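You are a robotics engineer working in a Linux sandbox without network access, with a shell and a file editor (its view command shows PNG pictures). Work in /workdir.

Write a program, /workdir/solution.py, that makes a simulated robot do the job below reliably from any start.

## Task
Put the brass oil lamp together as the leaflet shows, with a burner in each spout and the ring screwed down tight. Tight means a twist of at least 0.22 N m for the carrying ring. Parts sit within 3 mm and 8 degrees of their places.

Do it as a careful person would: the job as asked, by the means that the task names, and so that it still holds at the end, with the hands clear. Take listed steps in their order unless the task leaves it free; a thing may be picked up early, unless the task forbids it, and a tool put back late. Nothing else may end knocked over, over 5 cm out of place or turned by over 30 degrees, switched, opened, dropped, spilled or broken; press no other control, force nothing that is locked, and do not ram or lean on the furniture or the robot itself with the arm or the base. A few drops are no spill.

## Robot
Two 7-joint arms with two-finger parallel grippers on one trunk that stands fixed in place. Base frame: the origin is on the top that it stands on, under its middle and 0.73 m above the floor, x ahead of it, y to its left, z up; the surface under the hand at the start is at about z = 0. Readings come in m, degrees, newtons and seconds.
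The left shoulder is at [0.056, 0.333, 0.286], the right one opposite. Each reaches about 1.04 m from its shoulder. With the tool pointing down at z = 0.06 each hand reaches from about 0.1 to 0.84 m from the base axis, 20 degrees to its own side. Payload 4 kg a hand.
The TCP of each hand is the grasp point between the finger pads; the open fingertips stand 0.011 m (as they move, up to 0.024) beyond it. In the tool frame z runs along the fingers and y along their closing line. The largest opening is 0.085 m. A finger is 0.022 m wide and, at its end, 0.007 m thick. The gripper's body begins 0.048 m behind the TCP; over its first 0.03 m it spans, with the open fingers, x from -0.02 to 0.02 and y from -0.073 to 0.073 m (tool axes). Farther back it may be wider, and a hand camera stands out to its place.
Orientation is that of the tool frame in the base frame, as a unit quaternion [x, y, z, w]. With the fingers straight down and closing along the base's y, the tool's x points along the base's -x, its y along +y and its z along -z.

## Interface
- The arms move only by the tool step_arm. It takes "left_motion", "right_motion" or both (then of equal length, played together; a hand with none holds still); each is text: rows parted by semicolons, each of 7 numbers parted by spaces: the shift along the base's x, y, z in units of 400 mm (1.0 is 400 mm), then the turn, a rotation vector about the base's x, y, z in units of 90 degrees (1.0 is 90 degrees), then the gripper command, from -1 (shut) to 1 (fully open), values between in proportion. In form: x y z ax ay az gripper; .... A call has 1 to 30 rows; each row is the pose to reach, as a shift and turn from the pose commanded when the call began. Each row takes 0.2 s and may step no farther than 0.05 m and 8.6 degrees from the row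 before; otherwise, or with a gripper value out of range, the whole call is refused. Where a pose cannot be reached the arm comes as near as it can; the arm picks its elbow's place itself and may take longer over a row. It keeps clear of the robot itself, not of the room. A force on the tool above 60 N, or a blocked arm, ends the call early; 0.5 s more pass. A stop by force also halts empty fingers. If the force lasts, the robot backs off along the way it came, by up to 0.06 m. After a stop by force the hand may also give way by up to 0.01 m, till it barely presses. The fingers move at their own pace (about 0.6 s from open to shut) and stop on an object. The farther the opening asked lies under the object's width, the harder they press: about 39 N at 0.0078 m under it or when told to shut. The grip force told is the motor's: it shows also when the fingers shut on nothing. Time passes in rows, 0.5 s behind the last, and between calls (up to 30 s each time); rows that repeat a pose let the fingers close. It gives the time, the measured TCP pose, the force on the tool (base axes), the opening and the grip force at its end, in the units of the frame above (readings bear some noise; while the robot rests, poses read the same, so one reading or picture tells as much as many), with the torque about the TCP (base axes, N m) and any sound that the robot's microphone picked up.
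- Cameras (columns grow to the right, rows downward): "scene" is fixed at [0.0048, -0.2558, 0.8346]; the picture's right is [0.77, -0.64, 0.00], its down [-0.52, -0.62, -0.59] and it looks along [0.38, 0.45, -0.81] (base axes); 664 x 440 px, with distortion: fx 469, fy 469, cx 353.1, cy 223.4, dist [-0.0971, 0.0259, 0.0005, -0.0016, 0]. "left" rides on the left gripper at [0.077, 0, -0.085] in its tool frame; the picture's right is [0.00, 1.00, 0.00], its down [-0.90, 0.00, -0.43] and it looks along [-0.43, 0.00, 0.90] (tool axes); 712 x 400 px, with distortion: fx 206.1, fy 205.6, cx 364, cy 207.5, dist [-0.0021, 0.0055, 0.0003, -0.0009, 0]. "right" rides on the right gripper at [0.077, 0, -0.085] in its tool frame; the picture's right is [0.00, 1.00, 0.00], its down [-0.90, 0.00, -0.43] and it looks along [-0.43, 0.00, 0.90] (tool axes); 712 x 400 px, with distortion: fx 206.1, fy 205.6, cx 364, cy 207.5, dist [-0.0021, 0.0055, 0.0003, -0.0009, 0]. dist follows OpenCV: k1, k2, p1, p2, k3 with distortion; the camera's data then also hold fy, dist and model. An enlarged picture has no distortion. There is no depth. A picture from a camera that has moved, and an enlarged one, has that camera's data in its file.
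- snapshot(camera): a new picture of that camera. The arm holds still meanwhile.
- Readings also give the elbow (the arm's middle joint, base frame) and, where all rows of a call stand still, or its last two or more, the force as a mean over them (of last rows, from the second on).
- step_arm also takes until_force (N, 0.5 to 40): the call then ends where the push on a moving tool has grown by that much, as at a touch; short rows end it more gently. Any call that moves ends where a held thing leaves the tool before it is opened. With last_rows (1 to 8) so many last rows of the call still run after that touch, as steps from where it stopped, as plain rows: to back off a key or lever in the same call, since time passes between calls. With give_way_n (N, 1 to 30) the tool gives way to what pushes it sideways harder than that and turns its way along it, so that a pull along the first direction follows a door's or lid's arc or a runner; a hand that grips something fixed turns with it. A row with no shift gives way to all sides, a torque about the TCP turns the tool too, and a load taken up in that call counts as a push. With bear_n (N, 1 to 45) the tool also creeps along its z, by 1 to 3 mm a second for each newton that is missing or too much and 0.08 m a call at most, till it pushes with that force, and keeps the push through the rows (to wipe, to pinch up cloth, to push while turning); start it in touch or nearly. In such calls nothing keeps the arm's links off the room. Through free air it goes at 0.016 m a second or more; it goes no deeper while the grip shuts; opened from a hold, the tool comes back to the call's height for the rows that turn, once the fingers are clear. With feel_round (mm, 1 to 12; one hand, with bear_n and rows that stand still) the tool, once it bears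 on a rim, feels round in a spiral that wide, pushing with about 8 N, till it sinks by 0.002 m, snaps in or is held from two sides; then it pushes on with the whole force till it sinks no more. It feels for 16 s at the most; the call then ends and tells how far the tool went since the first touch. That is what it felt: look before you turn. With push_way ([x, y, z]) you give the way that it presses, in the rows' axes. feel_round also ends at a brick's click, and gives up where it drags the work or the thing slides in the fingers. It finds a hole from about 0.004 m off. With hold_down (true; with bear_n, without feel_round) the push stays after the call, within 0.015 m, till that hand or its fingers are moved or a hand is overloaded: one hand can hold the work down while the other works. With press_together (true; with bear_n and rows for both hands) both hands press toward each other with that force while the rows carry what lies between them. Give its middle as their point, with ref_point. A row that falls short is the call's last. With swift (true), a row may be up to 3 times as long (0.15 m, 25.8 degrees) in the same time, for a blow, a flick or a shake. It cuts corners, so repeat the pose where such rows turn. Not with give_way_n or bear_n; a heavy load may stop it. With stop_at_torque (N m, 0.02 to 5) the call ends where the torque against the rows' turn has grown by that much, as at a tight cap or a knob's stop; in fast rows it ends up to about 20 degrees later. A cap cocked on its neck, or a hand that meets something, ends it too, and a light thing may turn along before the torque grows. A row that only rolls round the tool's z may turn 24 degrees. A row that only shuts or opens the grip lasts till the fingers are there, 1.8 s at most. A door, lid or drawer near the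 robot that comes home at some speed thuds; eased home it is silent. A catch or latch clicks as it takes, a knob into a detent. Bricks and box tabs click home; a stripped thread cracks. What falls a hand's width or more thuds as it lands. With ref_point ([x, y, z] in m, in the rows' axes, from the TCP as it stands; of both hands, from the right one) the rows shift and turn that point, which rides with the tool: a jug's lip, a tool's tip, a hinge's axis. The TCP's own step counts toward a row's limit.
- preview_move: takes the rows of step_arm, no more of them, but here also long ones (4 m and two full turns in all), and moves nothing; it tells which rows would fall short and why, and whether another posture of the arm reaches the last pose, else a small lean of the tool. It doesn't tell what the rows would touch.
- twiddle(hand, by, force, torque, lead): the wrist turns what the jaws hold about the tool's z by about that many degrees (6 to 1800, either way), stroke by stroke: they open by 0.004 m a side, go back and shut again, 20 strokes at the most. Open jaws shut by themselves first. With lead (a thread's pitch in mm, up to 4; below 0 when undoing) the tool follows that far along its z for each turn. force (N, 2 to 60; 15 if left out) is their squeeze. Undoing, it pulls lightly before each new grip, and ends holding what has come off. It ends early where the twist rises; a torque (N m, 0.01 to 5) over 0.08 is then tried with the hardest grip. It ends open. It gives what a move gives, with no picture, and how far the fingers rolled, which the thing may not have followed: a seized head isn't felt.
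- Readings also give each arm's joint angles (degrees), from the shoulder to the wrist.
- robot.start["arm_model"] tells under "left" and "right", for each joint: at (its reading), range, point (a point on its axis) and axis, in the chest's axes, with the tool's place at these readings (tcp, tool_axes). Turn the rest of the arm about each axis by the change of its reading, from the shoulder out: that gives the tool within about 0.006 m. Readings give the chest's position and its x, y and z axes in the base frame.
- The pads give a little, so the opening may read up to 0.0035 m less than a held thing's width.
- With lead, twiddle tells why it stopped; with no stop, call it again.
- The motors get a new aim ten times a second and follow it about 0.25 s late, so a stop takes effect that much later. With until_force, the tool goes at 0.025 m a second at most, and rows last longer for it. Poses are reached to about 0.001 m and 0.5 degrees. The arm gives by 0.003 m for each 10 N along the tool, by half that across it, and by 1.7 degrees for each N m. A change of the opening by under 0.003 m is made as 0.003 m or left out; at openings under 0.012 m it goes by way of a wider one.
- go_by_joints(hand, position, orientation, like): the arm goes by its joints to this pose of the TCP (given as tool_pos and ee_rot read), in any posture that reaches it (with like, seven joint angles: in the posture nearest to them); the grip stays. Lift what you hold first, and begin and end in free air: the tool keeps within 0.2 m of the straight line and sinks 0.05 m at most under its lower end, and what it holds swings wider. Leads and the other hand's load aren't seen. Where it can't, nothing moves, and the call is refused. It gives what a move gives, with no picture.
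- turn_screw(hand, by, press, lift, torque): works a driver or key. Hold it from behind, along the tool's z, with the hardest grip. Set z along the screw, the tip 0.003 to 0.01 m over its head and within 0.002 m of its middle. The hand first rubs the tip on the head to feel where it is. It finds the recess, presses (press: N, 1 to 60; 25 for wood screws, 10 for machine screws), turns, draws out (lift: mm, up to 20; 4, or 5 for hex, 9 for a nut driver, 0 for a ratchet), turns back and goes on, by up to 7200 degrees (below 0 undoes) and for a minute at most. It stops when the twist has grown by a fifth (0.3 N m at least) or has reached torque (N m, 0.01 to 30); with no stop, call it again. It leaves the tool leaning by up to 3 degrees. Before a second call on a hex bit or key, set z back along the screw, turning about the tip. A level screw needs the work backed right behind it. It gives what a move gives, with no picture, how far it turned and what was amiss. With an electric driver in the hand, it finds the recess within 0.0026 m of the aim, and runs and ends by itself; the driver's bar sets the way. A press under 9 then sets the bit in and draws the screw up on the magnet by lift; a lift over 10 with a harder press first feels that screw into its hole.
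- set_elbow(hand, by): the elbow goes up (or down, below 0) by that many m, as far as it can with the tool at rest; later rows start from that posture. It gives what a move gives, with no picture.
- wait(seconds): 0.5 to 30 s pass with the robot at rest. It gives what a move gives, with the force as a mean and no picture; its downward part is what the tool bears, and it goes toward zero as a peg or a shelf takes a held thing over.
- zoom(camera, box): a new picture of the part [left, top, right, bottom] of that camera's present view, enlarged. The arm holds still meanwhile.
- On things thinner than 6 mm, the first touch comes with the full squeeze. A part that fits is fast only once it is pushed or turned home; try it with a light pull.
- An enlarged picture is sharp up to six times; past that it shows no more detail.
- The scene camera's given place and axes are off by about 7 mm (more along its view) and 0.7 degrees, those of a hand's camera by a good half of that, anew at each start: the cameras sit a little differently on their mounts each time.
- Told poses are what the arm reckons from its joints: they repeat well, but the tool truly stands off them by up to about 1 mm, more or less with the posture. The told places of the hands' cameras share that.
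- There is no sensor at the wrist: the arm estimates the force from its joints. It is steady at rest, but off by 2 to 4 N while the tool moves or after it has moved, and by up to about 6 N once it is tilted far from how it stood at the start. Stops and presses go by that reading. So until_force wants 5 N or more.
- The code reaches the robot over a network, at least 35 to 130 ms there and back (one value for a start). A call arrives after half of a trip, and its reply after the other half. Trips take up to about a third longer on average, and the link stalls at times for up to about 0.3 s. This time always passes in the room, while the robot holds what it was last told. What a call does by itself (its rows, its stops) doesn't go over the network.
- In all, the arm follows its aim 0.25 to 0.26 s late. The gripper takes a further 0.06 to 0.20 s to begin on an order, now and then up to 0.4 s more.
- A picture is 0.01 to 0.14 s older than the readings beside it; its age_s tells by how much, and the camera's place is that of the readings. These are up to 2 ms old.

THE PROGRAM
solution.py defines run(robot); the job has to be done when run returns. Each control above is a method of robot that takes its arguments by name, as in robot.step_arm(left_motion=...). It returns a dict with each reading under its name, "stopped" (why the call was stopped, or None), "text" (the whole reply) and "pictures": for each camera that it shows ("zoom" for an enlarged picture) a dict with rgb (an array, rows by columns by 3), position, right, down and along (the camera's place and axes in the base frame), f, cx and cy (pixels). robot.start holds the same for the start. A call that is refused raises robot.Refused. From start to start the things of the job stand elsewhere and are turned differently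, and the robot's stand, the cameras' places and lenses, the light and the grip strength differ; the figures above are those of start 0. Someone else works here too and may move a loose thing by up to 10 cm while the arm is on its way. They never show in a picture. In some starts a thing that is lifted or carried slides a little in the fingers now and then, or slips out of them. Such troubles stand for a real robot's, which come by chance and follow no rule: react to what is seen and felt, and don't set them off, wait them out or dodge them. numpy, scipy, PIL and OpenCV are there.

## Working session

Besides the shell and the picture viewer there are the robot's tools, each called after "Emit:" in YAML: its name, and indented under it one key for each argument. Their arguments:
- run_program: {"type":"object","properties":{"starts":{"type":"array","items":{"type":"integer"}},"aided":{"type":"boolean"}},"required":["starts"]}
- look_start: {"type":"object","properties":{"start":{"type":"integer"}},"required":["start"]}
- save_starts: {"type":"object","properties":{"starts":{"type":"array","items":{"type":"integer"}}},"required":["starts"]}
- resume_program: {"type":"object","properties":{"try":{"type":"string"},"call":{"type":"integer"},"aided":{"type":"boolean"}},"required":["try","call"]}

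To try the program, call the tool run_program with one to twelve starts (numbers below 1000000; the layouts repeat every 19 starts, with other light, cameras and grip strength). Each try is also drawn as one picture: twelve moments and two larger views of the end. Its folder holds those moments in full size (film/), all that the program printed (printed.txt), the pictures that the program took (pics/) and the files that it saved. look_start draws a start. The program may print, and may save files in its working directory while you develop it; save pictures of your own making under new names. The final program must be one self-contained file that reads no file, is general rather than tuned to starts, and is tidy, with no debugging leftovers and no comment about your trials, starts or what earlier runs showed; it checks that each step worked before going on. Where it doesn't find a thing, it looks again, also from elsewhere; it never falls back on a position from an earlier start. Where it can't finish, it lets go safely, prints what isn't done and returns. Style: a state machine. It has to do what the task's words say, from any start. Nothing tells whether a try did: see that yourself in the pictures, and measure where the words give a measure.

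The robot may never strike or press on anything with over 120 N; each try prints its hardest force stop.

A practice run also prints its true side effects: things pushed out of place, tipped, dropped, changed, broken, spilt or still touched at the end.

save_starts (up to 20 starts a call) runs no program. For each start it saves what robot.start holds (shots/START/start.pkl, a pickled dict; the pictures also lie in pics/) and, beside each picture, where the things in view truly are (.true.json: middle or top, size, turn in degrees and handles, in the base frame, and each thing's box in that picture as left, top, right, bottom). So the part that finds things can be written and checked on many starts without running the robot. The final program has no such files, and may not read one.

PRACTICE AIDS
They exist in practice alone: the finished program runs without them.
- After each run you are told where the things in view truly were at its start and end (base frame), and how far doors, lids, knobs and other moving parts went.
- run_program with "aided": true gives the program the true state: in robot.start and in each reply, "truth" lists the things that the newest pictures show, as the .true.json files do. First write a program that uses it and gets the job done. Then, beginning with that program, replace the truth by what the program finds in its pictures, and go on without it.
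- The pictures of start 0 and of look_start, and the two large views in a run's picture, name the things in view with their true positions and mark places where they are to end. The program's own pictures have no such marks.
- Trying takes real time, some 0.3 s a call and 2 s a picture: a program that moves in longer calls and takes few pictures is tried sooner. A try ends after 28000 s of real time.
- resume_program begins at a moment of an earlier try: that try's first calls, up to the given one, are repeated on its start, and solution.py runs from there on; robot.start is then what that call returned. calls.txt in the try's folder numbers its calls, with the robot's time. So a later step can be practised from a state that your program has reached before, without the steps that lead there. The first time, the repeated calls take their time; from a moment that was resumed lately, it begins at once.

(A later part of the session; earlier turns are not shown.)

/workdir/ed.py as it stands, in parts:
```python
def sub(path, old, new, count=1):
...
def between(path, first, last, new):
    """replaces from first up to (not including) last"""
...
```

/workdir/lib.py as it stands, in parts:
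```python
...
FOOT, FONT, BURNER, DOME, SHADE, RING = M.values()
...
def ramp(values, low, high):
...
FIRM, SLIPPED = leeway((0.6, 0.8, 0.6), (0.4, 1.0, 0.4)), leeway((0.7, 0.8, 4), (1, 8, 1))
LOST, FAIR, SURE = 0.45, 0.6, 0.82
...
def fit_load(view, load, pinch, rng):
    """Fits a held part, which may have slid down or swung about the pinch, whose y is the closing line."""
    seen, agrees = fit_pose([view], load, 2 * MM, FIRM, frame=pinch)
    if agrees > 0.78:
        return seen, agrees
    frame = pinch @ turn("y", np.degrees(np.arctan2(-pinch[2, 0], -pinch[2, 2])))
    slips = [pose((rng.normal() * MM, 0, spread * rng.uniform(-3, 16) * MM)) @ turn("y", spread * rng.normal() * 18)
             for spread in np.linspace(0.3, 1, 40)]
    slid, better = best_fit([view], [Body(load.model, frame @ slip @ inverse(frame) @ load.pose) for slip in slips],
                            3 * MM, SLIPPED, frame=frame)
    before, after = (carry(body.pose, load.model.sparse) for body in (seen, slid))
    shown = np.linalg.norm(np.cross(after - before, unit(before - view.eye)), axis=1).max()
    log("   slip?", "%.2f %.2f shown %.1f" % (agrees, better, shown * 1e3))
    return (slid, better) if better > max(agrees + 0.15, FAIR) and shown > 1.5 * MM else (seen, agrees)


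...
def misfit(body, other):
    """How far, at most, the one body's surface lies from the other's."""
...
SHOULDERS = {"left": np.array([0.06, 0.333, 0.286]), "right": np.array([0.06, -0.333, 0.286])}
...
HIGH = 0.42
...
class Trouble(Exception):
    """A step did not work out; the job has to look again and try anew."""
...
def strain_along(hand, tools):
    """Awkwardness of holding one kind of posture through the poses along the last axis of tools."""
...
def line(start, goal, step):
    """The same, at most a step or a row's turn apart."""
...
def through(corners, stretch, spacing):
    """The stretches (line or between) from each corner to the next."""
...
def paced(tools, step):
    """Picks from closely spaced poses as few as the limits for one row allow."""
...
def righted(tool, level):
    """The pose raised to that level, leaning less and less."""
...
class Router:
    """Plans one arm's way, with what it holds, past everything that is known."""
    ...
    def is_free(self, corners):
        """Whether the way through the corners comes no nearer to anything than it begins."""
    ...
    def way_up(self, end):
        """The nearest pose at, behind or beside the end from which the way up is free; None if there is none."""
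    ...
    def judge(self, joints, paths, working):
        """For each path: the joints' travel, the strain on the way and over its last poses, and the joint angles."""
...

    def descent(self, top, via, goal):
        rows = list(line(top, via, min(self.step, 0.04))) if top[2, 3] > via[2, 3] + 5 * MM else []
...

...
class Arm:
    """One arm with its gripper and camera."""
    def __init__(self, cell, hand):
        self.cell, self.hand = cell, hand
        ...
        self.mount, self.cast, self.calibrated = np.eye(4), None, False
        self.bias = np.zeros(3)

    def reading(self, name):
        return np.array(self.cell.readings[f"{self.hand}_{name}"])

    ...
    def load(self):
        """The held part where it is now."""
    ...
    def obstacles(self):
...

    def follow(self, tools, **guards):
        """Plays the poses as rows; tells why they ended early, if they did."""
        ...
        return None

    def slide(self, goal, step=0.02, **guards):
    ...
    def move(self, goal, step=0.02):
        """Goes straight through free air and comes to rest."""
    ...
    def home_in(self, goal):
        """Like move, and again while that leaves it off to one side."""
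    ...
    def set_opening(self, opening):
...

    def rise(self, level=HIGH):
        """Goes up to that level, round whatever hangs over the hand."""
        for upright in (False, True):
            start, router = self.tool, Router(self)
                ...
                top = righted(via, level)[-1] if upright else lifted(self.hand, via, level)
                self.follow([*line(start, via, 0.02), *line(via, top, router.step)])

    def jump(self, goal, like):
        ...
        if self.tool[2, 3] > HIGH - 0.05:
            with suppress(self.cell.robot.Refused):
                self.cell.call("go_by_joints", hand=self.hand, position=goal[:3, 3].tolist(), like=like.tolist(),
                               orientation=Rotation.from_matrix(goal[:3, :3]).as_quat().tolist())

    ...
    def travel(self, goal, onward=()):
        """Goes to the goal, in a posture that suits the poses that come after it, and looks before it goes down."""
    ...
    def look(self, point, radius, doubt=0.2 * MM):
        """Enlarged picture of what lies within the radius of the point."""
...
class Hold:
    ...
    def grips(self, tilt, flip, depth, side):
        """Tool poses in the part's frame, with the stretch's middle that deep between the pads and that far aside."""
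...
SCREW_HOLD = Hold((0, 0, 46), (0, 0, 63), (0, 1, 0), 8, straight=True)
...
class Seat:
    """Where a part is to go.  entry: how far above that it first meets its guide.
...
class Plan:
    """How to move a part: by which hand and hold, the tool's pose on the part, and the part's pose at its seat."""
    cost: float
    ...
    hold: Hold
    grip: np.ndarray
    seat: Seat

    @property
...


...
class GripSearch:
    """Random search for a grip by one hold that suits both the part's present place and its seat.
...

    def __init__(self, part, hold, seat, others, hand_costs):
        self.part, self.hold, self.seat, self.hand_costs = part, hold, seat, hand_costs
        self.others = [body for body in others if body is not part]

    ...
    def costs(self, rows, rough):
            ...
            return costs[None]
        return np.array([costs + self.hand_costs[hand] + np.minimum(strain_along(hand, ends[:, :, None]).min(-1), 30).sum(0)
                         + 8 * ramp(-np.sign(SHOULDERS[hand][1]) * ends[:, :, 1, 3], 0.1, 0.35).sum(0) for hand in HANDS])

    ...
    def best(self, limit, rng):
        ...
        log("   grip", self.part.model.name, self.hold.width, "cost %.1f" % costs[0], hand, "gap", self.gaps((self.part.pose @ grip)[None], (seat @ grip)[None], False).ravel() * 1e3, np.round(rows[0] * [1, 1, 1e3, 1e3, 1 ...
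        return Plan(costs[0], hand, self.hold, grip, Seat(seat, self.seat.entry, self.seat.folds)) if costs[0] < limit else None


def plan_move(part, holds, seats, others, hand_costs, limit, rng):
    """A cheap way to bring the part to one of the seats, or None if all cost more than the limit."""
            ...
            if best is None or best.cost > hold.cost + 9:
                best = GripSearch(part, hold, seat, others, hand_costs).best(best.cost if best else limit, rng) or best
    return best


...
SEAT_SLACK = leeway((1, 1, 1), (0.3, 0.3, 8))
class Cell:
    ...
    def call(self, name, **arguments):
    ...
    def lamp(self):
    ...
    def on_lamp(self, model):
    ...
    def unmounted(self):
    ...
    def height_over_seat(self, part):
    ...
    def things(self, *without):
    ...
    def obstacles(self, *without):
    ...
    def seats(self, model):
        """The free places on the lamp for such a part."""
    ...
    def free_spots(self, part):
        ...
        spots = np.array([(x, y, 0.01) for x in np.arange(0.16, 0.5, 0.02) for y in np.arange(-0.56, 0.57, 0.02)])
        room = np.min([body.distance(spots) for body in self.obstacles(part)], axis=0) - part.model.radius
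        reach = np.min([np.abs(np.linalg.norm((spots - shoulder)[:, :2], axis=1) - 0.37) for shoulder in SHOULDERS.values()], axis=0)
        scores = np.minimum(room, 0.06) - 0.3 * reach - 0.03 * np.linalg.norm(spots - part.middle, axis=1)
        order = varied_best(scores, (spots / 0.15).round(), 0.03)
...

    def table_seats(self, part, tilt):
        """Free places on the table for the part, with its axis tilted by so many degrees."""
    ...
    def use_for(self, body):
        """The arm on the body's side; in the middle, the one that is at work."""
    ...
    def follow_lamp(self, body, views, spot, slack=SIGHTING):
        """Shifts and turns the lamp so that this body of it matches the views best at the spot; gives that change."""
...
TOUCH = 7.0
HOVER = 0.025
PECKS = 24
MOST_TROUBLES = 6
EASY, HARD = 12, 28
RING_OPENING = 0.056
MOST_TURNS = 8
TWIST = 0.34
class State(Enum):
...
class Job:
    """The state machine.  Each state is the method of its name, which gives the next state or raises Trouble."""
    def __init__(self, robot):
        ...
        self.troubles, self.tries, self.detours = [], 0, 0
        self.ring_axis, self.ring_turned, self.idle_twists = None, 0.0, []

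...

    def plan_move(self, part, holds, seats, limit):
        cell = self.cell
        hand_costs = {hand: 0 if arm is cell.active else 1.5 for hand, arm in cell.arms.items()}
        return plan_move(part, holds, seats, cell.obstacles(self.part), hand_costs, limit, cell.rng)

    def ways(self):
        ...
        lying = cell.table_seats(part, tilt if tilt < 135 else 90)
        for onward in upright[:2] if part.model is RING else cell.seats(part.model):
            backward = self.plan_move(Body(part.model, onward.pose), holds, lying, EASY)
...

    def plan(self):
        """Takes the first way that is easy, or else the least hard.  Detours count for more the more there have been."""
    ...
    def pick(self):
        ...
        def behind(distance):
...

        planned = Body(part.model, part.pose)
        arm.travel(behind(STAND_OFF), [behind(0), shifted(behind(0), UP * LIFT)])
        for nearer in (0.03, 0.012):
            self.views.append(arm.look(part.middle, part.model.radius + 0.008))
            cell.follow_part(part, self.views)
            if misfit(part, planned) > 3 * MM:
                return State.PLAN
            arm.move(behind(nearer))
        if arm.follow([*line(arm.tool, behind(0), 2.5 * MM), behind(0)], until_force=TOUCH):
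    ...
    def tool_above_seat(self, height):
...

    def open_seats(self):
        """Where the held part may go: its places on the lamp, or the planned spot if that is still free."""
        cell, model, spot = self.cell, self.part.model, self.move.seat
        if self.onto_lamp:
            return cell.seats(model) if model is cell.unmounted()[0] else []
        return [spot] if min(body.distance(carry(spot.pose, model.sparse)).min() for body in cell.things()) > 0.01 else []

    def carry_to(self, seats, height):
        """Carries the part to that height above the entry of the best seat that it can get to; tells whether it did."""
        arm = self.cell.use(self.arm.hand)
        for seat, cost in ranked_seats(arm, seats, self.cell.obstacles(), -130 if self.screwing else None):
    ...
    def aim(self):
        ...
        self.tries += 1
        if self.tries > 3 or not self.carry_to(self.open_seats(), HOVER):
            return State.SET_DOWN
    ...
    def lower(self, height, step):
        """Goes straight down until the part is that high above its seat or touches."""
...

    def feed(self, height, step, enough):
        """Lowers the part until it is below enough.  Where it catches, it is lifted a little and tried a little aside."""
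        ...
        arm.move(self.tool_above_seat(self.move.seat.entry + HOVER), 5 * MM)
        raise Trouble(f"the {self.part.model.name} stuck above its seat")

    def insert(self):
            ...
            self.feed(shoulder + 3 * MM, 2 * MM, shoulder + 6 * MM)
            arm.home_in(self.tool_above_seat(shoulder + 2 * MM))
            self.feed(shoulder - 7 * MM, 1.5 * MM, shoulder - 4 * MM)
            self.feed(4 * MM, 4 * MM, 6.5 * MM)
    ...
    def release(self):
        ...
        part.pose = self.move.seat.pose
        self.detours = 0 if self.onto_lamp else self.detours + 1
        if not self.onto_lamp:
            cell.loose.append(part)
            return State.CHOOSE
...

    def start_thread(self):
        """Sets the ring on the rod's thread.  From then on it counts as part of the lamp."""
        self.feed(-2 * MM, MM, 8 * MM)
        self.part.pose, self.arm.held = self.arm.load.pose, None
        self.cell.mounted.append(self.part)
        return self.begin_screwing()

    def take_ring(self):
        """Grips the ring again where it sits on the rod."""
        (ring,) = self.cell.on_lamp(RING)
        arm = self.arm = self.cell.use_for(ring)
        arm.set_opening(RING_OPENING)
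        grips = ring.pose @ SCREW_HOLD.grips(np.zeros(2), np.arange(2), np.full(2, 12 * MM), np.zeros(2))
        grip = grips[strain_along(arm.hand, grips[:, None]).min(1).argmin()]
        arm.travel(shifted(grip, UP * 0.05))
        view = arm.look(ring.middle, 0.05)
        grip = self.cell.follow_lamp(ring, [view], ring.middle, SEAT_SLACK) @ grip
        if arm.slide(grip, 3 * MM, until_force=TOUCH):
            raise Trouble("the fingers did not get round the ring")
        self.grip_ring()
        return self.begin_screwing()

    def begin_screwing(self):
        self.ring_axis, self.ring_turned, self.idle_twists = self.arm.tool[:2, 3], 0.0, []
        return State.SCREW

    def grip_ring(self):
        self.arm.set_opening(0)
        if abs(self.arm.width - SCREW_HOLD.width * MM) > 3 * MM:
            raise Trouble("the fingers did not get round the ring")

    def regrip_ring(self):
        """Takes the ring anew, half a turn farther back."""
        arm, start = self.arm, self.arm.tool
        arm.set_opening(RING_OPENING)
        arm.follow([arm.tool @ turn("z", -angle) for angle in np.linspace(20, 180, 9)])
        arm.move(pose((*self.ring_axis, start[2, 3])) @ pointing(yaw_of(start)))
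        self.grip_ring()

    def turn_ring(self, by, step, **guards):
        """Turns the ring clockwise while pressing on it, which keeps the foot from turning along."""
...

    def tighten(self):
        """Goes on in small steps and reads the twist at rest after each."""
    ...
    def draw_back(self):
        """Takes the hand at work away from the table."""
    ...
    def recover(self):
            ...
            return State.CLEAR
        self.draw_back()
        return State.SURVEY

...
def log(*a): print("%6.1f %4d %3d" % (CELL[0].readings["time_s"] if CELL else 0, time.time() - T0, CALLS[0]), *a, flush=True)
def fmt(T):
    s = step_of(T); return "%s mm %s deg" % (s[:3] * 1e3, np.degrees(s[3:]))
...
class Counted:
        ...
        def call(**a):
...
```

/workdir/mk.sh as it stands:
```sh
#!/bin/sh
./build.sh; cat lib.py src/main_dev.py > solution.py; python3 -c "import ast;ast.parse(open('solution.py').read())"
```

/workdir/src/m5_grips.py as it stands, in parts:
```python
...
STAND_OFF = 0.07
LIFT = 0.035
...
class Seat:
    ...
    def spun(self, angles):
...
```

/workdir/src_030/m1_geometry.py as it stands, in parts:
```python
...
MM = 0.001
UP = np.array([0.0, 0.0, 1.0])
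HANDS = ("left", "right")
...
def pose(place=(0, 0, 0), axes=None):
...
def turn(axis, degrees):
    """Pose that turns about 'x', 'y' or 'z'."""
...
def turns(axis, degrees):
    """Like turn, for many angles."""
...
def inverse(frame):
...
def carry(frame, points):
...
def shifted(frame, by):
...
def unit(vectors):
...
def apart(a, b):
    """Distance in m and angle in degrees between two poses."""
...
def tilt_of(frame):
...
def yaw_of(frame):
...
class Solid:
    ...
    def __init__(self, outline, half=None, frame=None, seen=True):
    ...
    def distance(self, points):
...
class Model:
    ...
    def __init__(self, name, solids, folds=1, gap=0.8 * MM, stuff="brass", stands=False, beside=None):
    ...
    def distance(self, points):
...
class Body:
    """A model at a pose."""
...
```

```bash
cd /workdir && cat > /tmp/e1.py <<'E'
from ed import *
# rise
between('m4','    def rise(self, level=HIGH):','                self.follow([*line(start, via, 0.02), *line(via, top, router.step)])','''    def rise(self, level=HIGH):
        if self.tool[2, 3] < level - 0.01:
            self.follow(Router(self).ascent(level))''')
sub('m4','''    def descent(self, top, via, goal):''','''    def ascent(self, level):
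        """Rows up to that level: round whatever hangs over the hand, and turning or drawing in where the arm has to."""
        via = self.way_up(self.start)
        via = self.start if via is None else via
        inward = unit((SHOULDERS[self.hand] + (0.33, 0, 0) - via[:3, 3]) * (1, 1, 0))
        tops = [pose(top[:3, 3] + inward * drawn) @ turn("z", yaw) @ pose(axes=top[:3, :3])
                for top in righted(via, level)[::2] for yaw in (0, -45, 45, -90, 90) for drawn in (0, 0.08, 0.16)]
        legs = [[self.start, via, shifted(via, UP * share * (level - via[2, 3])), top] for share in (0.01, 0.5) for top in tops]
        efforts, strains, _ = self.judge(self.joints, np.array([through(leg, between, 12) for leg in legs]), 1)
        costs = 3 * efforts + np.minimum(strains, 1000)
        leg = next((legs[k] for k in np.argsort(costs) if self.is_free(legs[k][1:])), legs[0])
        return [*line(self.start, via, 0.02), *paced(through(leg[1:], line, 8 * MM), self.step)]

    def descent(self, top, via, goal):''')
sub('m4','''            with suppress(self.cell.robot.Refused):
                self.cell.call("go_by_joints", hand=self.hand, position=goal[:3, 3].tolist(), like=like.tolist(),
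                               orientation=Rotation.from_matrix(goal[:3, :3]).as_quat().tolist())''','''            with logged(self.cell.robot.Refused):
                self.cell.call("go_by_joints", hand=self.hand, position=goal[:3, 3].tolist(), like=like.tolist(),
                               orientation=Rotation.from_matrix(goal[:3, :3]).as_quat().tolist())''')
sub('m9','def fmt(T):','''from contextlib import contextmanager
@contextmanager
def logged(kind):
    try: yield
    except kind as e: log("   refused:", e)
def fmt(T):''')
sub('m4','''        self.bias = np.zeros(3)

''','''        self.bias = np.zeros(3)
        self.setbacks = []

''')
sub('m4','''    def follow(self, tools, **guards):''','''    def reluctance(self, tools):
        """Cost of working at these poses: with the idle arm, far across the table, or where it went wrong before."""
        places = tools[..., :3, 3]
        span = np.linalg.norm((places - SHOULDERS[self.hand])[..., :2], axis=-1)
        costs = 0.75 * (self is not self.cell.active) + 8 * ramp(-self.side * places[..., 1], 0.1, 0.35) + 20 * ramp(span, 0.58, 0.68)
        for tool in self.setbacks:
            alike = (tools * tool)[..., :3, :3].sum((-1, -2))
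            costs = costs + 6 * ramp(alike, 1.5, 2.7) * ramp(np.linalg.norm(places - tool[:3, 3], axis=-1), 0.06, 0.03)
        return costs

    def follow(self, tools, **guards):''')
# grips
sub('m5','''    def __init__(self, part, hold, seat, others, hand_costs):
        self.part, self.hold, self.seat, self.hand_costs = part, hold, seat, hand_costs''','''    def __init__(self, part, hold, seat, others, arms):
        self.part, self.hold, self.seat, self.arms = part, hold, seat, arms''')
between('m5','        return np.array([costs + self.hand_costs[hand]','for hand in HANDS])','''        return np.array([costs + (arm.reluctance(ends) + np.minimum(strain_along(hand, ends[:, :, None]).min(-1), 30)).sum(0)
                         for hand, arm in self.arms.items()])''')
sub('m5','def plan_move(part, holds, seats, others, hand_costs, limit, rng):','def plan_move(part, holds, seats, others, arms, limit, rng):')
sub('m5','GripSearch(part, hold, seat, others, hand_costs)','GripSearch(part, hold, seat, others, arms)')
sub('m5','''        return Plan(costs[0], hand, self.hold, grip, Seat(seat, self.seat.entry, self.seat.folds)) if costs[0] < limit else None''',
'''        plan = Plan(costs[0], hand, self.hold, grip, self.part.pose, Seat(seat, self.seat.entry, self.seat.folds))
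        return plan if plan.cost < limit else None''')
sub('m5','''    """How to move a part: by which hand and hold, the tool's pose on the part, and the part's pose at its seat."""''','''    """How to move a part: by which hand and hold, the tool's pose on the part, from where and to where."""''')
sub('m5','''    grip: np.ndarray
    seat: Seat''','''    grip: np.ndarray
    origin: np.ndarray
    seat: Seat''')
between('m7','''    def plan_move(self, part, holds, seats, limit):''','hand_costs, limit, cell.rng)','''    def plan_move(self, part, holds, seats, limit):
        return plan_move(part, holds, seats, self.cell.obstacles(self.part), self.cell.arms, limit, self.cell.rng)''')
sub('m7','''        planned = Body(part.model, part.pose)
''','')
sub('m7','misfit(part, planned) > 3 * MM','misfit(part, Body(part.model, self.move.origin)) > 3 * MM')
sub('m7','''        return [spot] if min(body.distance(carry(spot.pose, model.sparse)).min() for body in cell.things()) > 0.01 else []''',
'''        free = min(body.distance(carry(spot.pose, model.sparse)).min() for body in cell.things()) > 0.01
        return [spot] * int(free) + cell.table_seats(self.part, tilt_of(spot.pose))''')
sub('m7','"""Where the held part may go: its places on the lamp, or the planned spot if that is still free."""','"""Where the held part may go: its places on the lamp, or the planned spot if that is still free, or others."""')
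sub('m7','''        self.detours = 0 if self.onto_lamp else self.detours + 1
''','''        self.detours = 0 if self.onto_lamp else self.detours + 1
        self.move, arm.setbacks = None, []
''')
sub('m7','''        self.draw_back()
        return State.SURVEY''','''        if self.move and not self.holding:
            self.cell.arms[self.move.hand].setbacks += [end @ self.move.grip for end in (self.move.origin, self.move.seat.pose)]
            self.move = None
        self.draw_back()
        return State.SURVEY''')
# wiggle
between('m7','    def feed(self, height, step, enough):','stuck above its seat")','''    def wiggle(self):
        """Presses a caught part down lightly and strokes it to and fro, ever wider, until it sinks; tells whether it did."""
        arm, level = self.arm, self.arm.tool[2, 3]
        ends = [carry(turn("z", 153 * k), (reach, 0, 0)) for k, reach in enumerate(np.linspace(MM, SEARCH, STROKES))]
        for start, end in zip([UP * PRELOAD, *ends], ends):
            steps = 1 + int(np.linalg.norm(end - start) / (1.4 * MM))
            for _ in range(steps):
                arm.follow(between(arm.tool, shifted(arm.tool, (end - start) / steps), 2))
                log("      wiggle", (arm.load.pose - self.move.seat.pose)[:3, 3] * 1e3, arm.reading("contact_force"))
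                if arm.tool[2, 3] < level - 0.55 * PRELOAD:
                    return True
        return False

    def feed(self, height, step, enough):
        """Lowers the part until it is below enough, wiggling it free where it catches."""
        for _ in range(4):
            self.lower(height, step)
            if self.height() < enough:
                return
            if not self.wiggle():
                break
        self.arm.slide(self.tool_above_seat(self.move.seat.entry + HOVER), 5 * MM)
        raise Trouble(f"the {self.part.model.name} stuck above its seat")''')
sub('m7','PECKS = 24','PRELOAD, SEARCH, STROKES = 2 * MM, 3.5 * MM, 16')
sub('m7','''            arm.home_in(self.tool_above_seat(shoulder + 2 * MM))
            self.feed(shoulder - 7 * MM''','''            self.feed(shoulder - 7 * MM''')
# ring
between('m7','    def start_thread(self):','    def tighten(self):','''    def start_thread(self):
        """Sets the ring on the rod's thread.  From then on it counts as part of the lamp."""
        self.feed(-2 * MM, MM, 7.5 * MM)
        felt = self.arm.load.pose
        axis = (felt + self.move.seat.pose)[:2, 3] / 2
        self.part.pose, self.arm.held = pose((*axis, felt[2, 3])) @ turn("z", yaw_of(felt)), None
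        self.cell.mounted.append(self.part)
        self.move, self.ring_turned, self.idle_twists = None, 0.0, []
        return State.SCREW

    def ring_grips(self):
        (ring,) = self.cell.on_lamp(RING)
        return ring.pose @ SCREW_HOLD.grips(np.zeros(2), np.arange(2), np.full(2, 13 * MM), np.zeros(2))

    def take_ring(self):
        """Grips the ring again where it sits on the rod."""
        (ring,) = self.cell.on_lamp(RING)
        arm = self.arm = self.cell.use_for(ring)
        arm.set_opening(RING_OPENING)
        flip = strain_along(arm.hand, self.ring_grips()[:, None]).min(1).argmin()
        arm.travel(shifted(self.ring_grips()[flip], UP * 0.05))
        self.cell.follow_lamp(ring, [arm.look(ring.middle, 0.05)], ring.middle, SEAT_SLACK)
        if arm.slide(self.ring_grips()[flip], 3 * MM, until_force=TOUCH):
            raise Trouble("the fingers did not get round the ring")
        self.grip_ring()
        self.ring_turned, self.idle_twists = 0.0, []
        return State.SCREW

    def grip_ring(self):
        self.arm.set_opening(0)
        log("   regrip", self.arm.reading("contact_force"))
        if abs(self.arm.width - SCREW_HOLD.width * MM) > 3 * MM:
            raise Trouble("the fingers did not get round the ring")

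    def regrip_ring(self):
        """Takes the ring anew, squarely; half a turn farther back if the wrist allows."""
        arm = self.arm
        arm.set_opening(RING_OPENING)
        if arm.wrist > 20:
            arm.follow([arm.tool @ turn("z", -angle) for angle in np.linspace(20, 180, 9)])
        arm.move(min(self.ring_grips(), key=lambda grip: apart(grip, arm.tool)[1]))
        log("   before", self.arm.reading("contact_force"))
        self.grip_ring()

    def turn_ring(self, by, step, **guards):
        """Turns the ring clockwise about its axis."""
        arm, start, (ring,) = self.arm, self.arm.tool, self.cell.on_lamp(RING)
        axis = pose(ring.pose[:3, 3])
        angles = np.linspace(0, by, int(by / step) + 2)[1:]
        stopped = arm.follow([*axis @ turns("z", -angles) @ inverse(axis) @ start], **guards)
        turned = (yaw_of(start) - yaw_of(arm.tool) + 30) % 360 - 30
        self.ring_turned += turned
        sunk = min(PITCH * turned / 360, self.cell.height_over_seat(ring))
        ring.pose = shifted(ring.pose, -UP * sunk) @ turn("z", -turned)
        log("   turned %.0f  total %.0f z %.1f wrist %.0f" % (turned, self.ring_turned, arm.tool[2, 3] * 1e3, arm.wrist), arm.reading("contact_force"), arm.reading("ft_torque"), arm.width)
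        return stopped

    def screw(self):
        """One stroke, the first a short one.  Pressing on the ring keeps the foot from turning along."""
        arm = self.arm
        if self.ring_turned > MOST_TURNS * 360:
            raise Trouble("the ring does not draw down")
        if self.ring_turned or arm.wrist > 60:
            self.regrip_ring()
        if self.turn_ring(np.clip(130 - arm.wrist, 30, 200 if self.ring_turned else 70), 7, bear_n=12, stop_at_torque=0.3):
            return State.TIGHTEN
        self.idle_twists.append(arm.reading("ft_torque")[2])
        return State.SCREW

    def tighten(self):''')
sub('m7','self.ring_axis, self.ring_turned, self.idle_twists = None, 0.0, []','self.ring_turned, self.idle_twists = 0.0, []')
sub('m7','MOST_TURNS = 8','MOST_TURNS, PITCH = 8, 1.25 * MM')
# load
between('m3','    if agrees > 0.78:','        return seen, agrees','''    if agrees > 0.88:
        return seen, agrees''')
sub('m3','''                            3 * MM, SLIPPED, frame=frame)''','''                            3 * MM, SLIPPED, frame=frame, enough=0.9)''')
sub('m3','''    return (slid, better) if better > max(agrees + 0.15, FAIR) and shown > 1.5 * MM else (seen, agrees)''','''    if shown < 1.5 * MM:
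        return seen, max(agrees, better)
    return (slid, better) if better > max(agrees + 0.35 * (1 - agrees), FAIR) else (seen, agrees)''')
# spots
sub('m6','''        room = np.min([body.distance(spots) for body in self.obstacles(part)], axis=0) - part.model.radius
''','''        room, headroom = (np.min([body.distance(spots + UP * height) for body in self.obstacles(part)], axis=0) - part.model.radius
                          for height in (0, 0.13))
''')
sub('m6','scores = np.minimum(room, 0.06) - 0.3 * reach','scores = np.minimum(room, 0.06) + 0.3 * np.minimum(headroom, 0.12) - 0.3 * reach')
E
cat ed.py; sed -n '/^class Model/,/^class Body/p' src/m1_geometry.py | head -90; sed -n '/^class Body/,$p' src/m1_geometry.py
```

```text
def sub(path, old, new, count=1):
    p='src/'+path if not path.startswith('src') else path
    import glob
    p=glob.glob(p+'*')[0]
    s=open(p).read()
    assert s.count(old)>=1, (p, old)
    assert count!=1 or s.count(old)==1, (p, 'many', old)
    open(p,'w').write(s.replace(old,new))
def between(path, first, last, new):
    """replaces from first up to (not including) last"""
    import glob
    p=glob.glob('src/'+path+'*')[0]; s=open(p).read()
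    a=s.index(first); b=len(s) if last is None else s.index(last,a+1)
    open(p,'w').write(s[:a]+new+s[b:])
class Model:
    """A rigid thing made of solids.  folds: how often it repeats about its z (0: it is round)."""

    def __init__(self, name, solids, folds=1, gap=0.8 * MM, stuff="brass", stands=False, beside=None):
        self.name, self.solids, self.folds, self.stuff, self.stands = name, solids, folds, stuff, stands
        self.beside = beside
        edges = np.concatenate([solid.edges(gap) for solid in solids if solid.seen])
        self.edges = edges[self.distance(edges[:, 0]) > -0.3 * MM]
        skin = np.concatenate([solid.skin(2 * gap) for solid in solids if solid.seen])
        skin = skin[self.distance(skin) > -0.3 * MM]
        self.sparse = skin[thinned(skin, 5 * gap)]
        corners = np.concatenate([piece for solid in solids for piece in solid.pieces()])
        self.middle = (corners.min(0) + corners.max(0)) / 2
        self.radius = np.linalg.norm(corners - self.middle, axis=1).max()

    def distance(self, points):
        return np.min([solid.distance(points) for solid in self.solids], axis=0)

    def hides(self, points, eye):
        return np.any([solid.hides(points, eye) for solid in self.solids], axis=0)


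def thinned(points, cell):
    """Indices of one point for each cell of a grid."""
    return np.unique(np.floor(points / cell).astype(int), axis=0, return_index=True)[1]


@dataclass(eq=False)
class Body:
class Body:
    """A model at a pose."""
    model: Model
    pose: np.ndarray

    @property
    def middle(self):
        return carry(self.pose, self.model.middle)

    @property
    def lowest(self):
        return carry(self.pose, self.model.sparse)[:, 2].min()

    def distance(self, points):
        return self.model.distance(carry(inverse(self.pose), points))

    def hides(self, points, eye):
        back = inverse(self.pose)
        return self.model.hides(carry(back, points), carry(back, eye))
```

```bash
cd /workdir && cat >> ed.py <<'E'
def thru(path, first, last, new):
    """replaces from first up to and including last"""
    import glob
    p=glob.glob('src/'+path+'*')[0]; s=open(p).read()
    a=s.index(first); b=s.index(last,a)+len(last)
    open(p,'w').write(s[:a]+new+s[b:])
E
rm -rf src_033; cp -r src src_033
sed -i "s/^between(/thru(/" /tmp/e1.py && cat >> /tmp/e1.py <<'E'
sub('m7','''                if arm.tool[2, 3] < level - 0.55 * PRELOAD:
''','''                if arm.tool[2, 3] < level - 0.55 * PRELOAD:
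                    arm.follow([shifted(arm.tool, (start - end) * (0.5, 0.5, 0) / steps)])
''')
sub('m9','''                for k, v in Job(robot).__dict__.items(): job.__dict__.setdefault(k, v)
''','''                for k, v in Job(robot).__dict__.items(): job.__dict__.setdefault(k, v)
                for a in job.cell.arms.values():
                    for k, v in Arm(job.cell, a.hand).__dict__.items(): a.__dict__.setdefault(k, v)
                if job.move: job.move.__dict__.setdefault("origin", job.part.pose)
''')
E
PYTHONPATH=$PYTHONPATH:/workdir python3 /tmp/e1.py && ./mk.sh && (python3 fake.py 033_start12 033_start7 033_start1 > /tmp/f1.txt 2>&1 & python3 fake.py 033_start2 033_start10 033_start3 > /tmp/f2.txt 2>&1; wait; cat /tmp/f1.txt /tmp/f2.txt); grep -n "== AIM" runs/033_start7/log.txt | head; grep -n "== AIM" runs/033_start10/log.txt
```

```text
Traceback (most recent call last):
  File "/workdir/fake.py", line 69, in <module>
    run,_,seed=a.partition(':');dry(run,int(seed or 0))
                                ~~~^^^^^^^^^^^^^^^^^^^^
  File "/workdir/fake.py", line 64, in dry
    try: j.run(State.CHOOSE)
         ~~~~~^^^^^^^^^^^^^^
  File "/workdir/lib.py", line 1809, in run
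    state = getattr(self, state.name.lower())()
  File "/workdir/fake.py", line 46, in screw
    arm=s.arm;print('ring wrist',round(arm.wrist));s.tight=True;s.cell.mounted[-1].pose=s.move.seat.pose;arm.set_opening(RING_OPENING);arm.back_out(0.07);return State.CHECK
                                                                                        ^^^^^^^^^^^
AttributeError: 'NoneType' object has no attribute 'seat'
Traceback (most recent call last):
  File "/workdir/fake.py", line 69, in <module>
    run,_,seed=a.partition(':');dry(run,int(seed or 0))
                                ~~~^^^^^^^^^^^^^^^^^^^^
  File "/workdir/fake.py", line 64, in dry
    try: j.run(State.CHOOSE)
         ~~~~~^^^^^^^^^^^^^^
  File "/workdir/lib.py", line 1809, in run
    state = getattr(self, state.name.lower())()
  File "/workdir/fake.py", line 46, in screw
    arm=s.arm;print('ring wrist',round(arm.wrist));s.tight=True;s.cell.mounted[-1].pose=s.move.seat.pose;arm.set_opening(RING_OPENING);arm.back_out(0.07);return State.CHECK
                                                                                        ^^^^^^^^^^^
AttributeError: 'NoneType' object has no attribute 'seat'
49: 130.9  163  75 == AIM
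96: 264.4  347 150 == AIM
163: 394.3  502 229 == AIM
193: 456.3  579 270 == AIM
221: 508.8  641 303 == AIM
248: 566.9  710 340 == AIM
276: 621.6  770 371 == AIM
306: 692.9  859 412 == AIM
382: 889.0 1230 546 == AIM
440:1035.4 1445 616 == AIM
50: 135.0  161  76 == AIM
100: 257.7  320 145 == AIM
137: 339.6  438 196 == AIM
164: 396.4  515 229 == AIM
191: 462.5  605 267 == AIM
198: 479.8  634 277 == AIM
235: 573.9  754 334 == AIM
263: 635.6  828 367 == AIM
293: 702.0  916 404 == AIM
369: 913.0 1325 541 == AIM
415:1033.6 1498 604 == AIM
437:1069.6 1538 624 == AIM
461:1112.8 1584 648 == AIM
538:1329.6 2120 781 == AIM
737:1814.0 2994 1024 == AIM
```

```bash
cd /workdir && sed -i 's/s.cell.mounted\[-1\].pose=s.move.seat.pose;/s.cell.mounted[-1].pose=s.cell.seats(RING)[0].pose;/' fake.py && (python3 fake.py 033_start12 033_start7 033_start1 > /tmp/f1.txt 2>&1 & python3 fake.py 033_start2 033_start10 033_start3 > /tmp/f2.txt 2>&1; wait; cat /tmp/f1.txt /tmp/f2.txt)
```

```text
033_start12 0 140s real 567s sim 8 {'jump': 2, 'carry rows': 531, 'top': 420, 'jump held': 2} []
033_start7 0 152s real 686s sim 8 {'jump': 6, 'carry rows': 594, 'top': 317} ['pick: no free route for the right arm', 'pick: no free route for the left arm']
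033_start1 0 46s real 531s sim 8 {'carry rows': 491, 'top': 314, 'jump': 3} ['clear: no free route for the left arm', 'pick: no free route for the right arm']
033_start2 0 258s real 587s sim 8 {'carry rows': 569, 'top': 420, 'jump held': 1, 'jump': 1} []
033_start10 0 59s real 496s sim 8 {'carry rows': 462, 'top': 354, 'jump': 1} []
033_start3 0 45s real 521s sim 8 {'carry rows': 560, 'top': 354, 'jump': 3} []
```

```bash
cd /workdir && grep -h -B5 TROUBLE /tmp/dry_033_start7_0.txt /tmp/dry_033_start1_0.txt | sed 's/  */ /g' | cut -c1-190; grep -E "plan " /tmp/dry_033_start7_0.txt /tmp/dry_033_start2_0.txt | cut -c1-120
```

```text
 281.1 162 0 == PLAN
 281.1 165 0 grip burner 16 cost 3.4 right gap [4.26 3.84] [ 53. 0. 4. 6. -2. 309.] cover 0.80
 281.1 165 0 plan burner True right 3.4 [ 299.1 -143.39 123.04] 0
 281.1 165 0 == PICK
 284.7 166 0 jump right [ -8.33 -8.08 2.02 93.17 0.28 94.91 -154.64] [ -81.92 -31.93 -27.07 102.58 -14.5 105.95 -121.74]
 291.7 166 0 TROUBLE no free route for the right arm
--
 364.0 173 0 travel left 5 0 0.0 [ 7. 44. -8. 78. 6. 58. 44.] miss 0 None
 364.0 173 0 == PLAN
 364.0 176 0 grip dome 24 cost 3.9 left gap [4.26 6. ] [76. 0. 4. 1. 22. 28.] cover 0.89
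 364.0 176 0 plan dome True left 3.9 [ 360.54 -168.83 145.04] 0
 364.0 176 0 == PICK
 364.9 176 0 TROUBLE no free route for the left arm
--
 281.9 312 0 == PLAN
 281.9 315 0 grip burner 16 cost 3.0 right gap [4.22 3.58] [ 48. 0. 5. 6. 352. 400.] cover 0.81
 281.9 315 0 plan burner True right 3.0 [ 378.54 -202.01 124.97] 0
 281.9 315 0 == PICK
 285.9 315 0 jump right [ 16.36 -3.83 18.87 89.31 1.24 94.31 -117.44] [ -75.19 -30.77 -32.33 100.98 -16.47 105.11 -139.45]
 292.9 315 0 TROUBLE no free route for the right arm
/tmp/dry_033_start7_0.txt:  88.1  144   0 plan font True right 0.7 [ 360.54 -168.83   99.04] 0
/tmp/dry_033_start7_0.txt: 151.7  150   0 plan burner True right 1.9 [ 421.98 -194.28  123.04] 0
/tmp/dry_033_start7_0.txt: 193.2  154   0 plan burner True right 1.0 [ 385.99 -107.4   123.04] 0
/tmp/dry_033_start7_0.txt: 229.6  159   0 plan burner True right 1.9 [ 299.1  -143.39  123.04] 0
/tmp/dry_033_start7_0.txt: 281.1  165   0 plan burner True right 3.4 [ 299.1  -143.39  123.04] 0
/tmp/dry_033_start7_0.txt: 320.3  171   0 plan burner True right 4.3 [ 299.1  -143.39  123.04] 0
/tmp/dry_033_start7_0.txt: 364.0  176   0 plan dome True left 3.9 [ 360.54 -168.83  145.04] 0
/tmp/dry_033_start7_0.txt: 394.0  180   0 plan dome True left 5.5 [ 360.54 -168.83  145.04] 0
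/tmp/dry_033_start7_0.txt: 443.4  186   0 plan shade holder True right 0.9 [ 360.54 -168.83  185.04] 0
/tmp/dry_033_start7_0.txt: 476.4  214   0 plan ring False right 5.6 [ 348.77 -520.     11.7 ] 97
/tmp/dry_033_start7_0.txt: 504.0  235   0 plan ring False right 5.4 [ 328.77 -520.     11.7 ] 97
/tmp/dry_033_start7_0.txt: 526.0  258   0 plan ring False right 4.6 [ 348.77 -540.     11.7 ] 97
/tmp/dry_033_start7_0.txt: 548.6  280   0 plan ring False right 4.9 [ 328.77 -520.     11.7 ] 97
/tmp/dry_033_start7_0.txt: 580.5  284   0 plan ring False right 4.8 [ 360. -540.    0.] 0
/tmp/dry_033_start7_0.txt: 615.0  289   0 plan ring True right 0.2 [ 360.54 -168.83  209.04] 0
/tmp/dry_033_start2_0.txt: 105.7    5   0 plan font True left 0.5 [349.6  -67.82 100.76] 0
/tmp/dry_033_start2_0.txt: 153.2  111   0 plan burner False right 3.4 [163.  20.   8.] 90
/tmp/dry_033_start2_0.txt: 198.5  219   0 plan burner False right 7.2 [ 363. -520.    8.] 90
/tmp/dry_033_start2_0.txt: 238.9  223   0 plan burner True left 5.4 [413.83 -50.61 124.76] 0
/tmp/dry_033_start2_0.txt: 304.5  229   0 plan burner True right 9.0 [332.39  -3.59 124.76] 0
/tmp/dry_033_start2_0.txt: 341.8  234   0 plan burner True right 1.7 [285.37 -85.03 124.76] 0
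/tmp/dry_033_start2_0.txt: 385.9  238   0 plan burner True right 2.4 [ 366.81 -132.06  124.76] 0
/tmp/dry_033_start2_0.txt: 428.2  243   0 plan dome True left 0.0 [349.6  -67.82 146.76] 0
/tmp/dry_033_start2_0.txt: 465.1  248   0 plan shade holder True right 0.7 [349.6  -67.82 186.76] 0
/tmp/dry_033_start2_0.txt: 498.9  252   0 plan ring False right 3.0 [ 400. -480.    0.] 0
/tmp/dry_033_start2_0.txt: 532.5  256   0 plan ring True right 0.2 [349.6  -67.82 210.76] 0
```

```bash
cd /workdir && awk '$1>470 && $1<530' /tmp/dry_033_start7_0.txt | sed 's/  */ /g' | cut -c1-130 | grep -v -E "ring 19|at grip|shut"
```

```text
 472.4 187 0 travel right 7 4 0.2 [-40. 31. -32. 112. -4. 57. -48.] miss 0 None
 476.4 188 0 travel right 7 5 0.6 [-58. 22. -26. 127. -2. 55. -26.] miss 0 None
 476.4 188 0 == PLAN
 476.4 190 0 grip ring 43 cost 40.4 right gap [1.02 1.78] [ 80. 0. 2. 0. 191. 40.] cover 0.45
 476.4 192 0 grip ring 43 cost 46.3 right gap [1.03 2.11] [-81. 1. 1. 4. 322. 33.] cover 0.37
 476.4 194 0 grip ring 43 cost 69.7 left gap [1.01 1.94] [-80. 1. 2. 0. 284. 280.] cover 0.45
 476.4 196 0 grip ring 43 cost 39.9 right gap [1.01 2.42] [-80. 1. 1. 1. 343. 54.] cover 0.42
 476.4 208 0 grip ring 43 cost 11.2 right gap [3.3 1.67] [-76. 1. 3. -5. 45. 264.] cover 0.57
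 476.4 209 0 grip ring 43 cost 10.9 right gap [3.48 1.71] [-76. 1. 3. -6. 313. 241.] cover 0.59
 476.4 211 0 grip ring 43 cost 22.3 right gap [3.02 1.32] [ 76. 0. 3. -6. 170. -108.] cover 0.65
 476.4 212 0 grip ring 43 cost 10.8 right gap [3.48 2.1 ] [ 76. 0. 2. -6. 203. 253.] cover 0.55
 476.4 214 0 grip ring 43 cost 5.6 right gap [3. 3.23] [-117. 0. 2. -8. 301. 198.] cover 0.51
 476.4 214 0 plan ring False right 5.6 [ 348.77 -520. 11.7 ] 97
 476.4 214 0 == PICK
 481.7 214 0 travel right 10 4 0.7 [-35. 32. -39. 119. 22. 58. -16.] miss 0 None
 489.4 214 0 == AIM
 489.4 214 0 seat cost 0.8 [ 328.77 -540. 11.7 ]
 494.8 214 0 travel right 12 7 0.2 [-56. 39. -24. 116. 14. 48. -22.] miss 0 None
 494.8 214 0 == INSERT
 497.2 214 0 == RELEASE
 500.6 214 0 == CHOOSE
 502.1 215 0 travel right 2 0 0.1 [-69. 33. -22. 110. 7. 64. -17.] miss 0 None
 504.0 215 0 travel right 4 0 0.3 [-45. 37. -30. 106. 13. 67. -21.] miss 0 None
 504.0 215 0 == PLAN
 504.0 217 0 grip ring 43 cost 35.4 right gap [2.28 6. ] [ 73. 0. 3. -8. 221. 63.] cover 0.59
 504.0 218 0 grip ring 43 cost 35.4 right gap [2.12 6. ] [ 73. 0. 3. -8. 174. 54.] cover 0.60
 504.0 220 0 grip ring 43 cost 35.4 right gap [2.47 6. ] [-73. 1. 3. -8. 80. 63.] cover 0.57
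 504.0 221 0 grip ring 43 cost 35.4 right gap [2.26 5.31] [-74. 1. 3. -8. 33. 64.] cover 0.59
 504.0 231 0 grip ring 43 cost 34.7 right gap [4.97 2.04] [-46. 0. 3. 8. 12. 241.] cover 0.66
 504.0 232 0 grip ring 43 cost 10.9 right gap [3.1 1.86] [ 76. 0. 3. -7. 136. 241.] cover 0.60
 504.0 233 0 grip ring 43 cost 11.6 right gap [3.66 2.02] [ 77. 0. 2. -4. 138. 275.] cover 0.47
 504.0 234 0 grip ring 43 cost 10.8 right gap [3.78 1.7 ] [-76. 1. 3. -6. 317. 286.] cover 0.58
 504.0 235 0 grip ring 43 cost 5.4 right gap [3.11 3.11] [105. 1. 2. -6. 216. 341.] cover 0.54
 504.0 235 0 plan ring False right 5.4 [ 328.77 -520. 11.7 ] 97
 504.0 235 0 == PICK
 506.6 236 0 travel right 3 0 0.8 [-58. 26. -26. 124. 14. 40. -22.] miss 0 None
 514.5 236 0 == AIM
 514.5 236 0 seat cost 1.3 [ 348.77 -540. 11.7 ]
 515.8 236 0 travel right 1 0 0.4 [-52. 33. -22. 124. 18. 33. -28.] miss 0 None
 515.8 236 0 == INSERT
 518.2 236 0 == RELEASE
 521.6 236 0 == CHOOSE
 524.1 237 0 travel right 7 0 0.1 [-73. 28. -20. 119. -6. 55. -31.] miss 0 None
 526.0 237 0 travel right 4 0 0.2 [-57. 38. -21. 100. -8. 60. -48.] miss 0 None
 526.0 237 0 == PLAN
 526.0 239 0 grip ring 43 cost 35.4 right gap [1.96 6. ] [-71. 1. 3. -8. 82. 71.] cover 0.62
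 526.0 240 0 grip ring 43 cost 35.4 right gap [2.18 6. ] [-70. 1. 3. -8. 360. 58.] cover 0.60
 526.0 242 0 grip ring 43 cost 35.4 right gap [1.89 6. ] [-70. 1. 3. -8. 59. 58.] cover 0.63
 526.0 243 0 grip ring 43 cost 35.4 right gap [2.19 6. ] [ 71. 0. 3. -8. 136. 63.] cover 0.59
 526.0 252 0 grip ring 43 cost 11.1 right gap [2.62 2.31] [ 76. 0. 3. -7. 152. -2.] cover 0.56
 526.0 254 0 grip ring 43 cost 10.8 right gap [3.03 2.24] [-76. 1. 3. -7. 285. 319.] cover 0.57
 526.0 255 0 grip ring 43 cost 11.0 right gap [2.57 2.42] [ 76. 0. 3. -8. 122. 234.] cover 0.58
 526.0 257 0 grip ring 43 cost 10.8 right gap [3.09 2.19] [-76. 1. 3. -7. 336. 288.] cover 0.57
 526.0 258 0 grip ring 43 cost 4.6 right gap [3. 3.] [-104. 0. 2. -5. 10. 212.] cover 0.55
 526.0 258 0 plan ring False right 4.6 [ 348.77 -540. 11.7 ] 97
 526.0 258 0 == PICK
 529.4 258 0 travel right 7 0 0.5 [-55. 27. -25. 122. 14. 40. -25.] miss 0 None
```

```bash
cd /workdir && cat > /tmp/e2.py <<'E'
from ed import *
thru('m7','        for onward in upright[:2] if','                break\n','''        onward = [seat.spun(angle) for seat in upright[:1] for angle in (0, 60, 120)] if part.model is RING else [
            seat.pose for seat in cell.seats(part.model)]
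        backward = [plan for end in onward if (plan := self.plan_move(Body(part.model, end), holds, lying, EASY))]
        yield holds, [Seat(plan.seat.pose, folds=1) for plan in sorted(backward, key=lambda plan: plan.cost)[:2]]
''')
thru('m7','    def open_seats(self):','tilt_of(spot.pose))\n','''    def open_seats(self):
        """Seats to try in turn for the held part: those on the lamp; or the planned spot if it is still free, then others."""
        cell, model, spot = self.cell, self.part.model, self.move.seat
        if not self.onto_lamp:
            if min(body.distance(carry(spot.pose, model.sparse)).min() for body in cell.things()) > 0.01:
                yield [spot]
            yield cell.table_seats(self.part, tilt_of(spot.pose))
        elif model is cell.unmounted()[0]:
            yield cell.seats(model)
''')
sub('m7','not self.carry_to(self.open_seats(), HOVER):','not any(self.carry_to(seats, HOVER) for seats in self.open_seats()):')
sub('m7','''        arm.travel(behind(STAND_OFF), [behind(0), shifted(behind(0), UP * LIFT)])
''','''        try:
            arm.travel(behind(STAND_OFF), [behind(0), shifted(behind(0), UP * LIFT)])
        except NoRoute:
            log("   no route")
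            arm.setbacks.append(behind(0))
            return State.PLAN
''')
E
PYTHONPATH=$PYTHONPATH:/workdir python3 /tmp/e2.py && sed -n '/    def spun/,/^$/p' src/m5_grips.py; grep -n -A6 "^def turns" src/m1_geometry.py
```

```text
    def spun(self, angles):
        return pose(self.pose[:3, 3]) @ spins(angles, self.folds) @ pose(axes=self.pose[:3, :3])

37:def turns(axis, degrees):
38-    """Like turn, for many angles."""
39-    out = np.tile(np.eye(4), (len(degrees), 1, 1))
40-    out[:, :3, :3] = Rotation.from_euler(axis, np.reshape(degrees, (-1, 1)), degrees=True).as_matrix()
41-    return out
42-
43-
```

```bash
cd /workdir && cat > /tmp/e3.py <<'E'
from ed import *
thru('m7','        onward = [seat.spun(angle)','cell.seats(part.model)]\n','''        onward = [seat.pose for seat in cell.seats(part.model)]
        if part.model is RING:
            onward = [end for seat in upright[:1] for end in seat.spun(np.array([0, 60, 120]))]
''')
E
PYTHONPATH=$PYTHONPATH:/workdir python3 /tmp/e3.py && ./mk.sh && (python3 fake.py 033_start7  > /tmp/f1.txt 2>&1 & python3 fake.py 033_start12  > /tmp/f2.txt 2>&1; wait; cat /tmp/f1.txt /tmp/f2.txt); grep -h -E "plan ring|no route" /tmp/dry_033_start7_0.txt /tmp/dry_033_start12_0.txt | cut -c1-120
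```

```text
033_start7 0 45s real 533s sim 8 {'jump': 5, 'carry rows': 493, 'top': 312} []
033_start12 0 42s real 525s sim 8 {'jump': 2, 'carry rows': 472, 'top': 420, 'jump held': 2} []
 291.7   15   0    no route
 416.6   40   0 plan ring False right 5.7 [ 328.77 -540.     11.7 ] 97
 446.0   41   0 plan ring False right 4.7 [ 360. -560.    0.] 0
 475.6   43   0 plan ring True right 0.2 [ 360.54 -168.83  209.04] 0
 417.1   37   0 plan ring False right 4.2 [ 388.81 -300.     12.36] 98
 444.7   39   0 plan ring False right 4.5 [ 420. -420.    0.] 0
 471.5   41   0 plan ring True right 1.0 [398.01 125.59 210.81] 0
```

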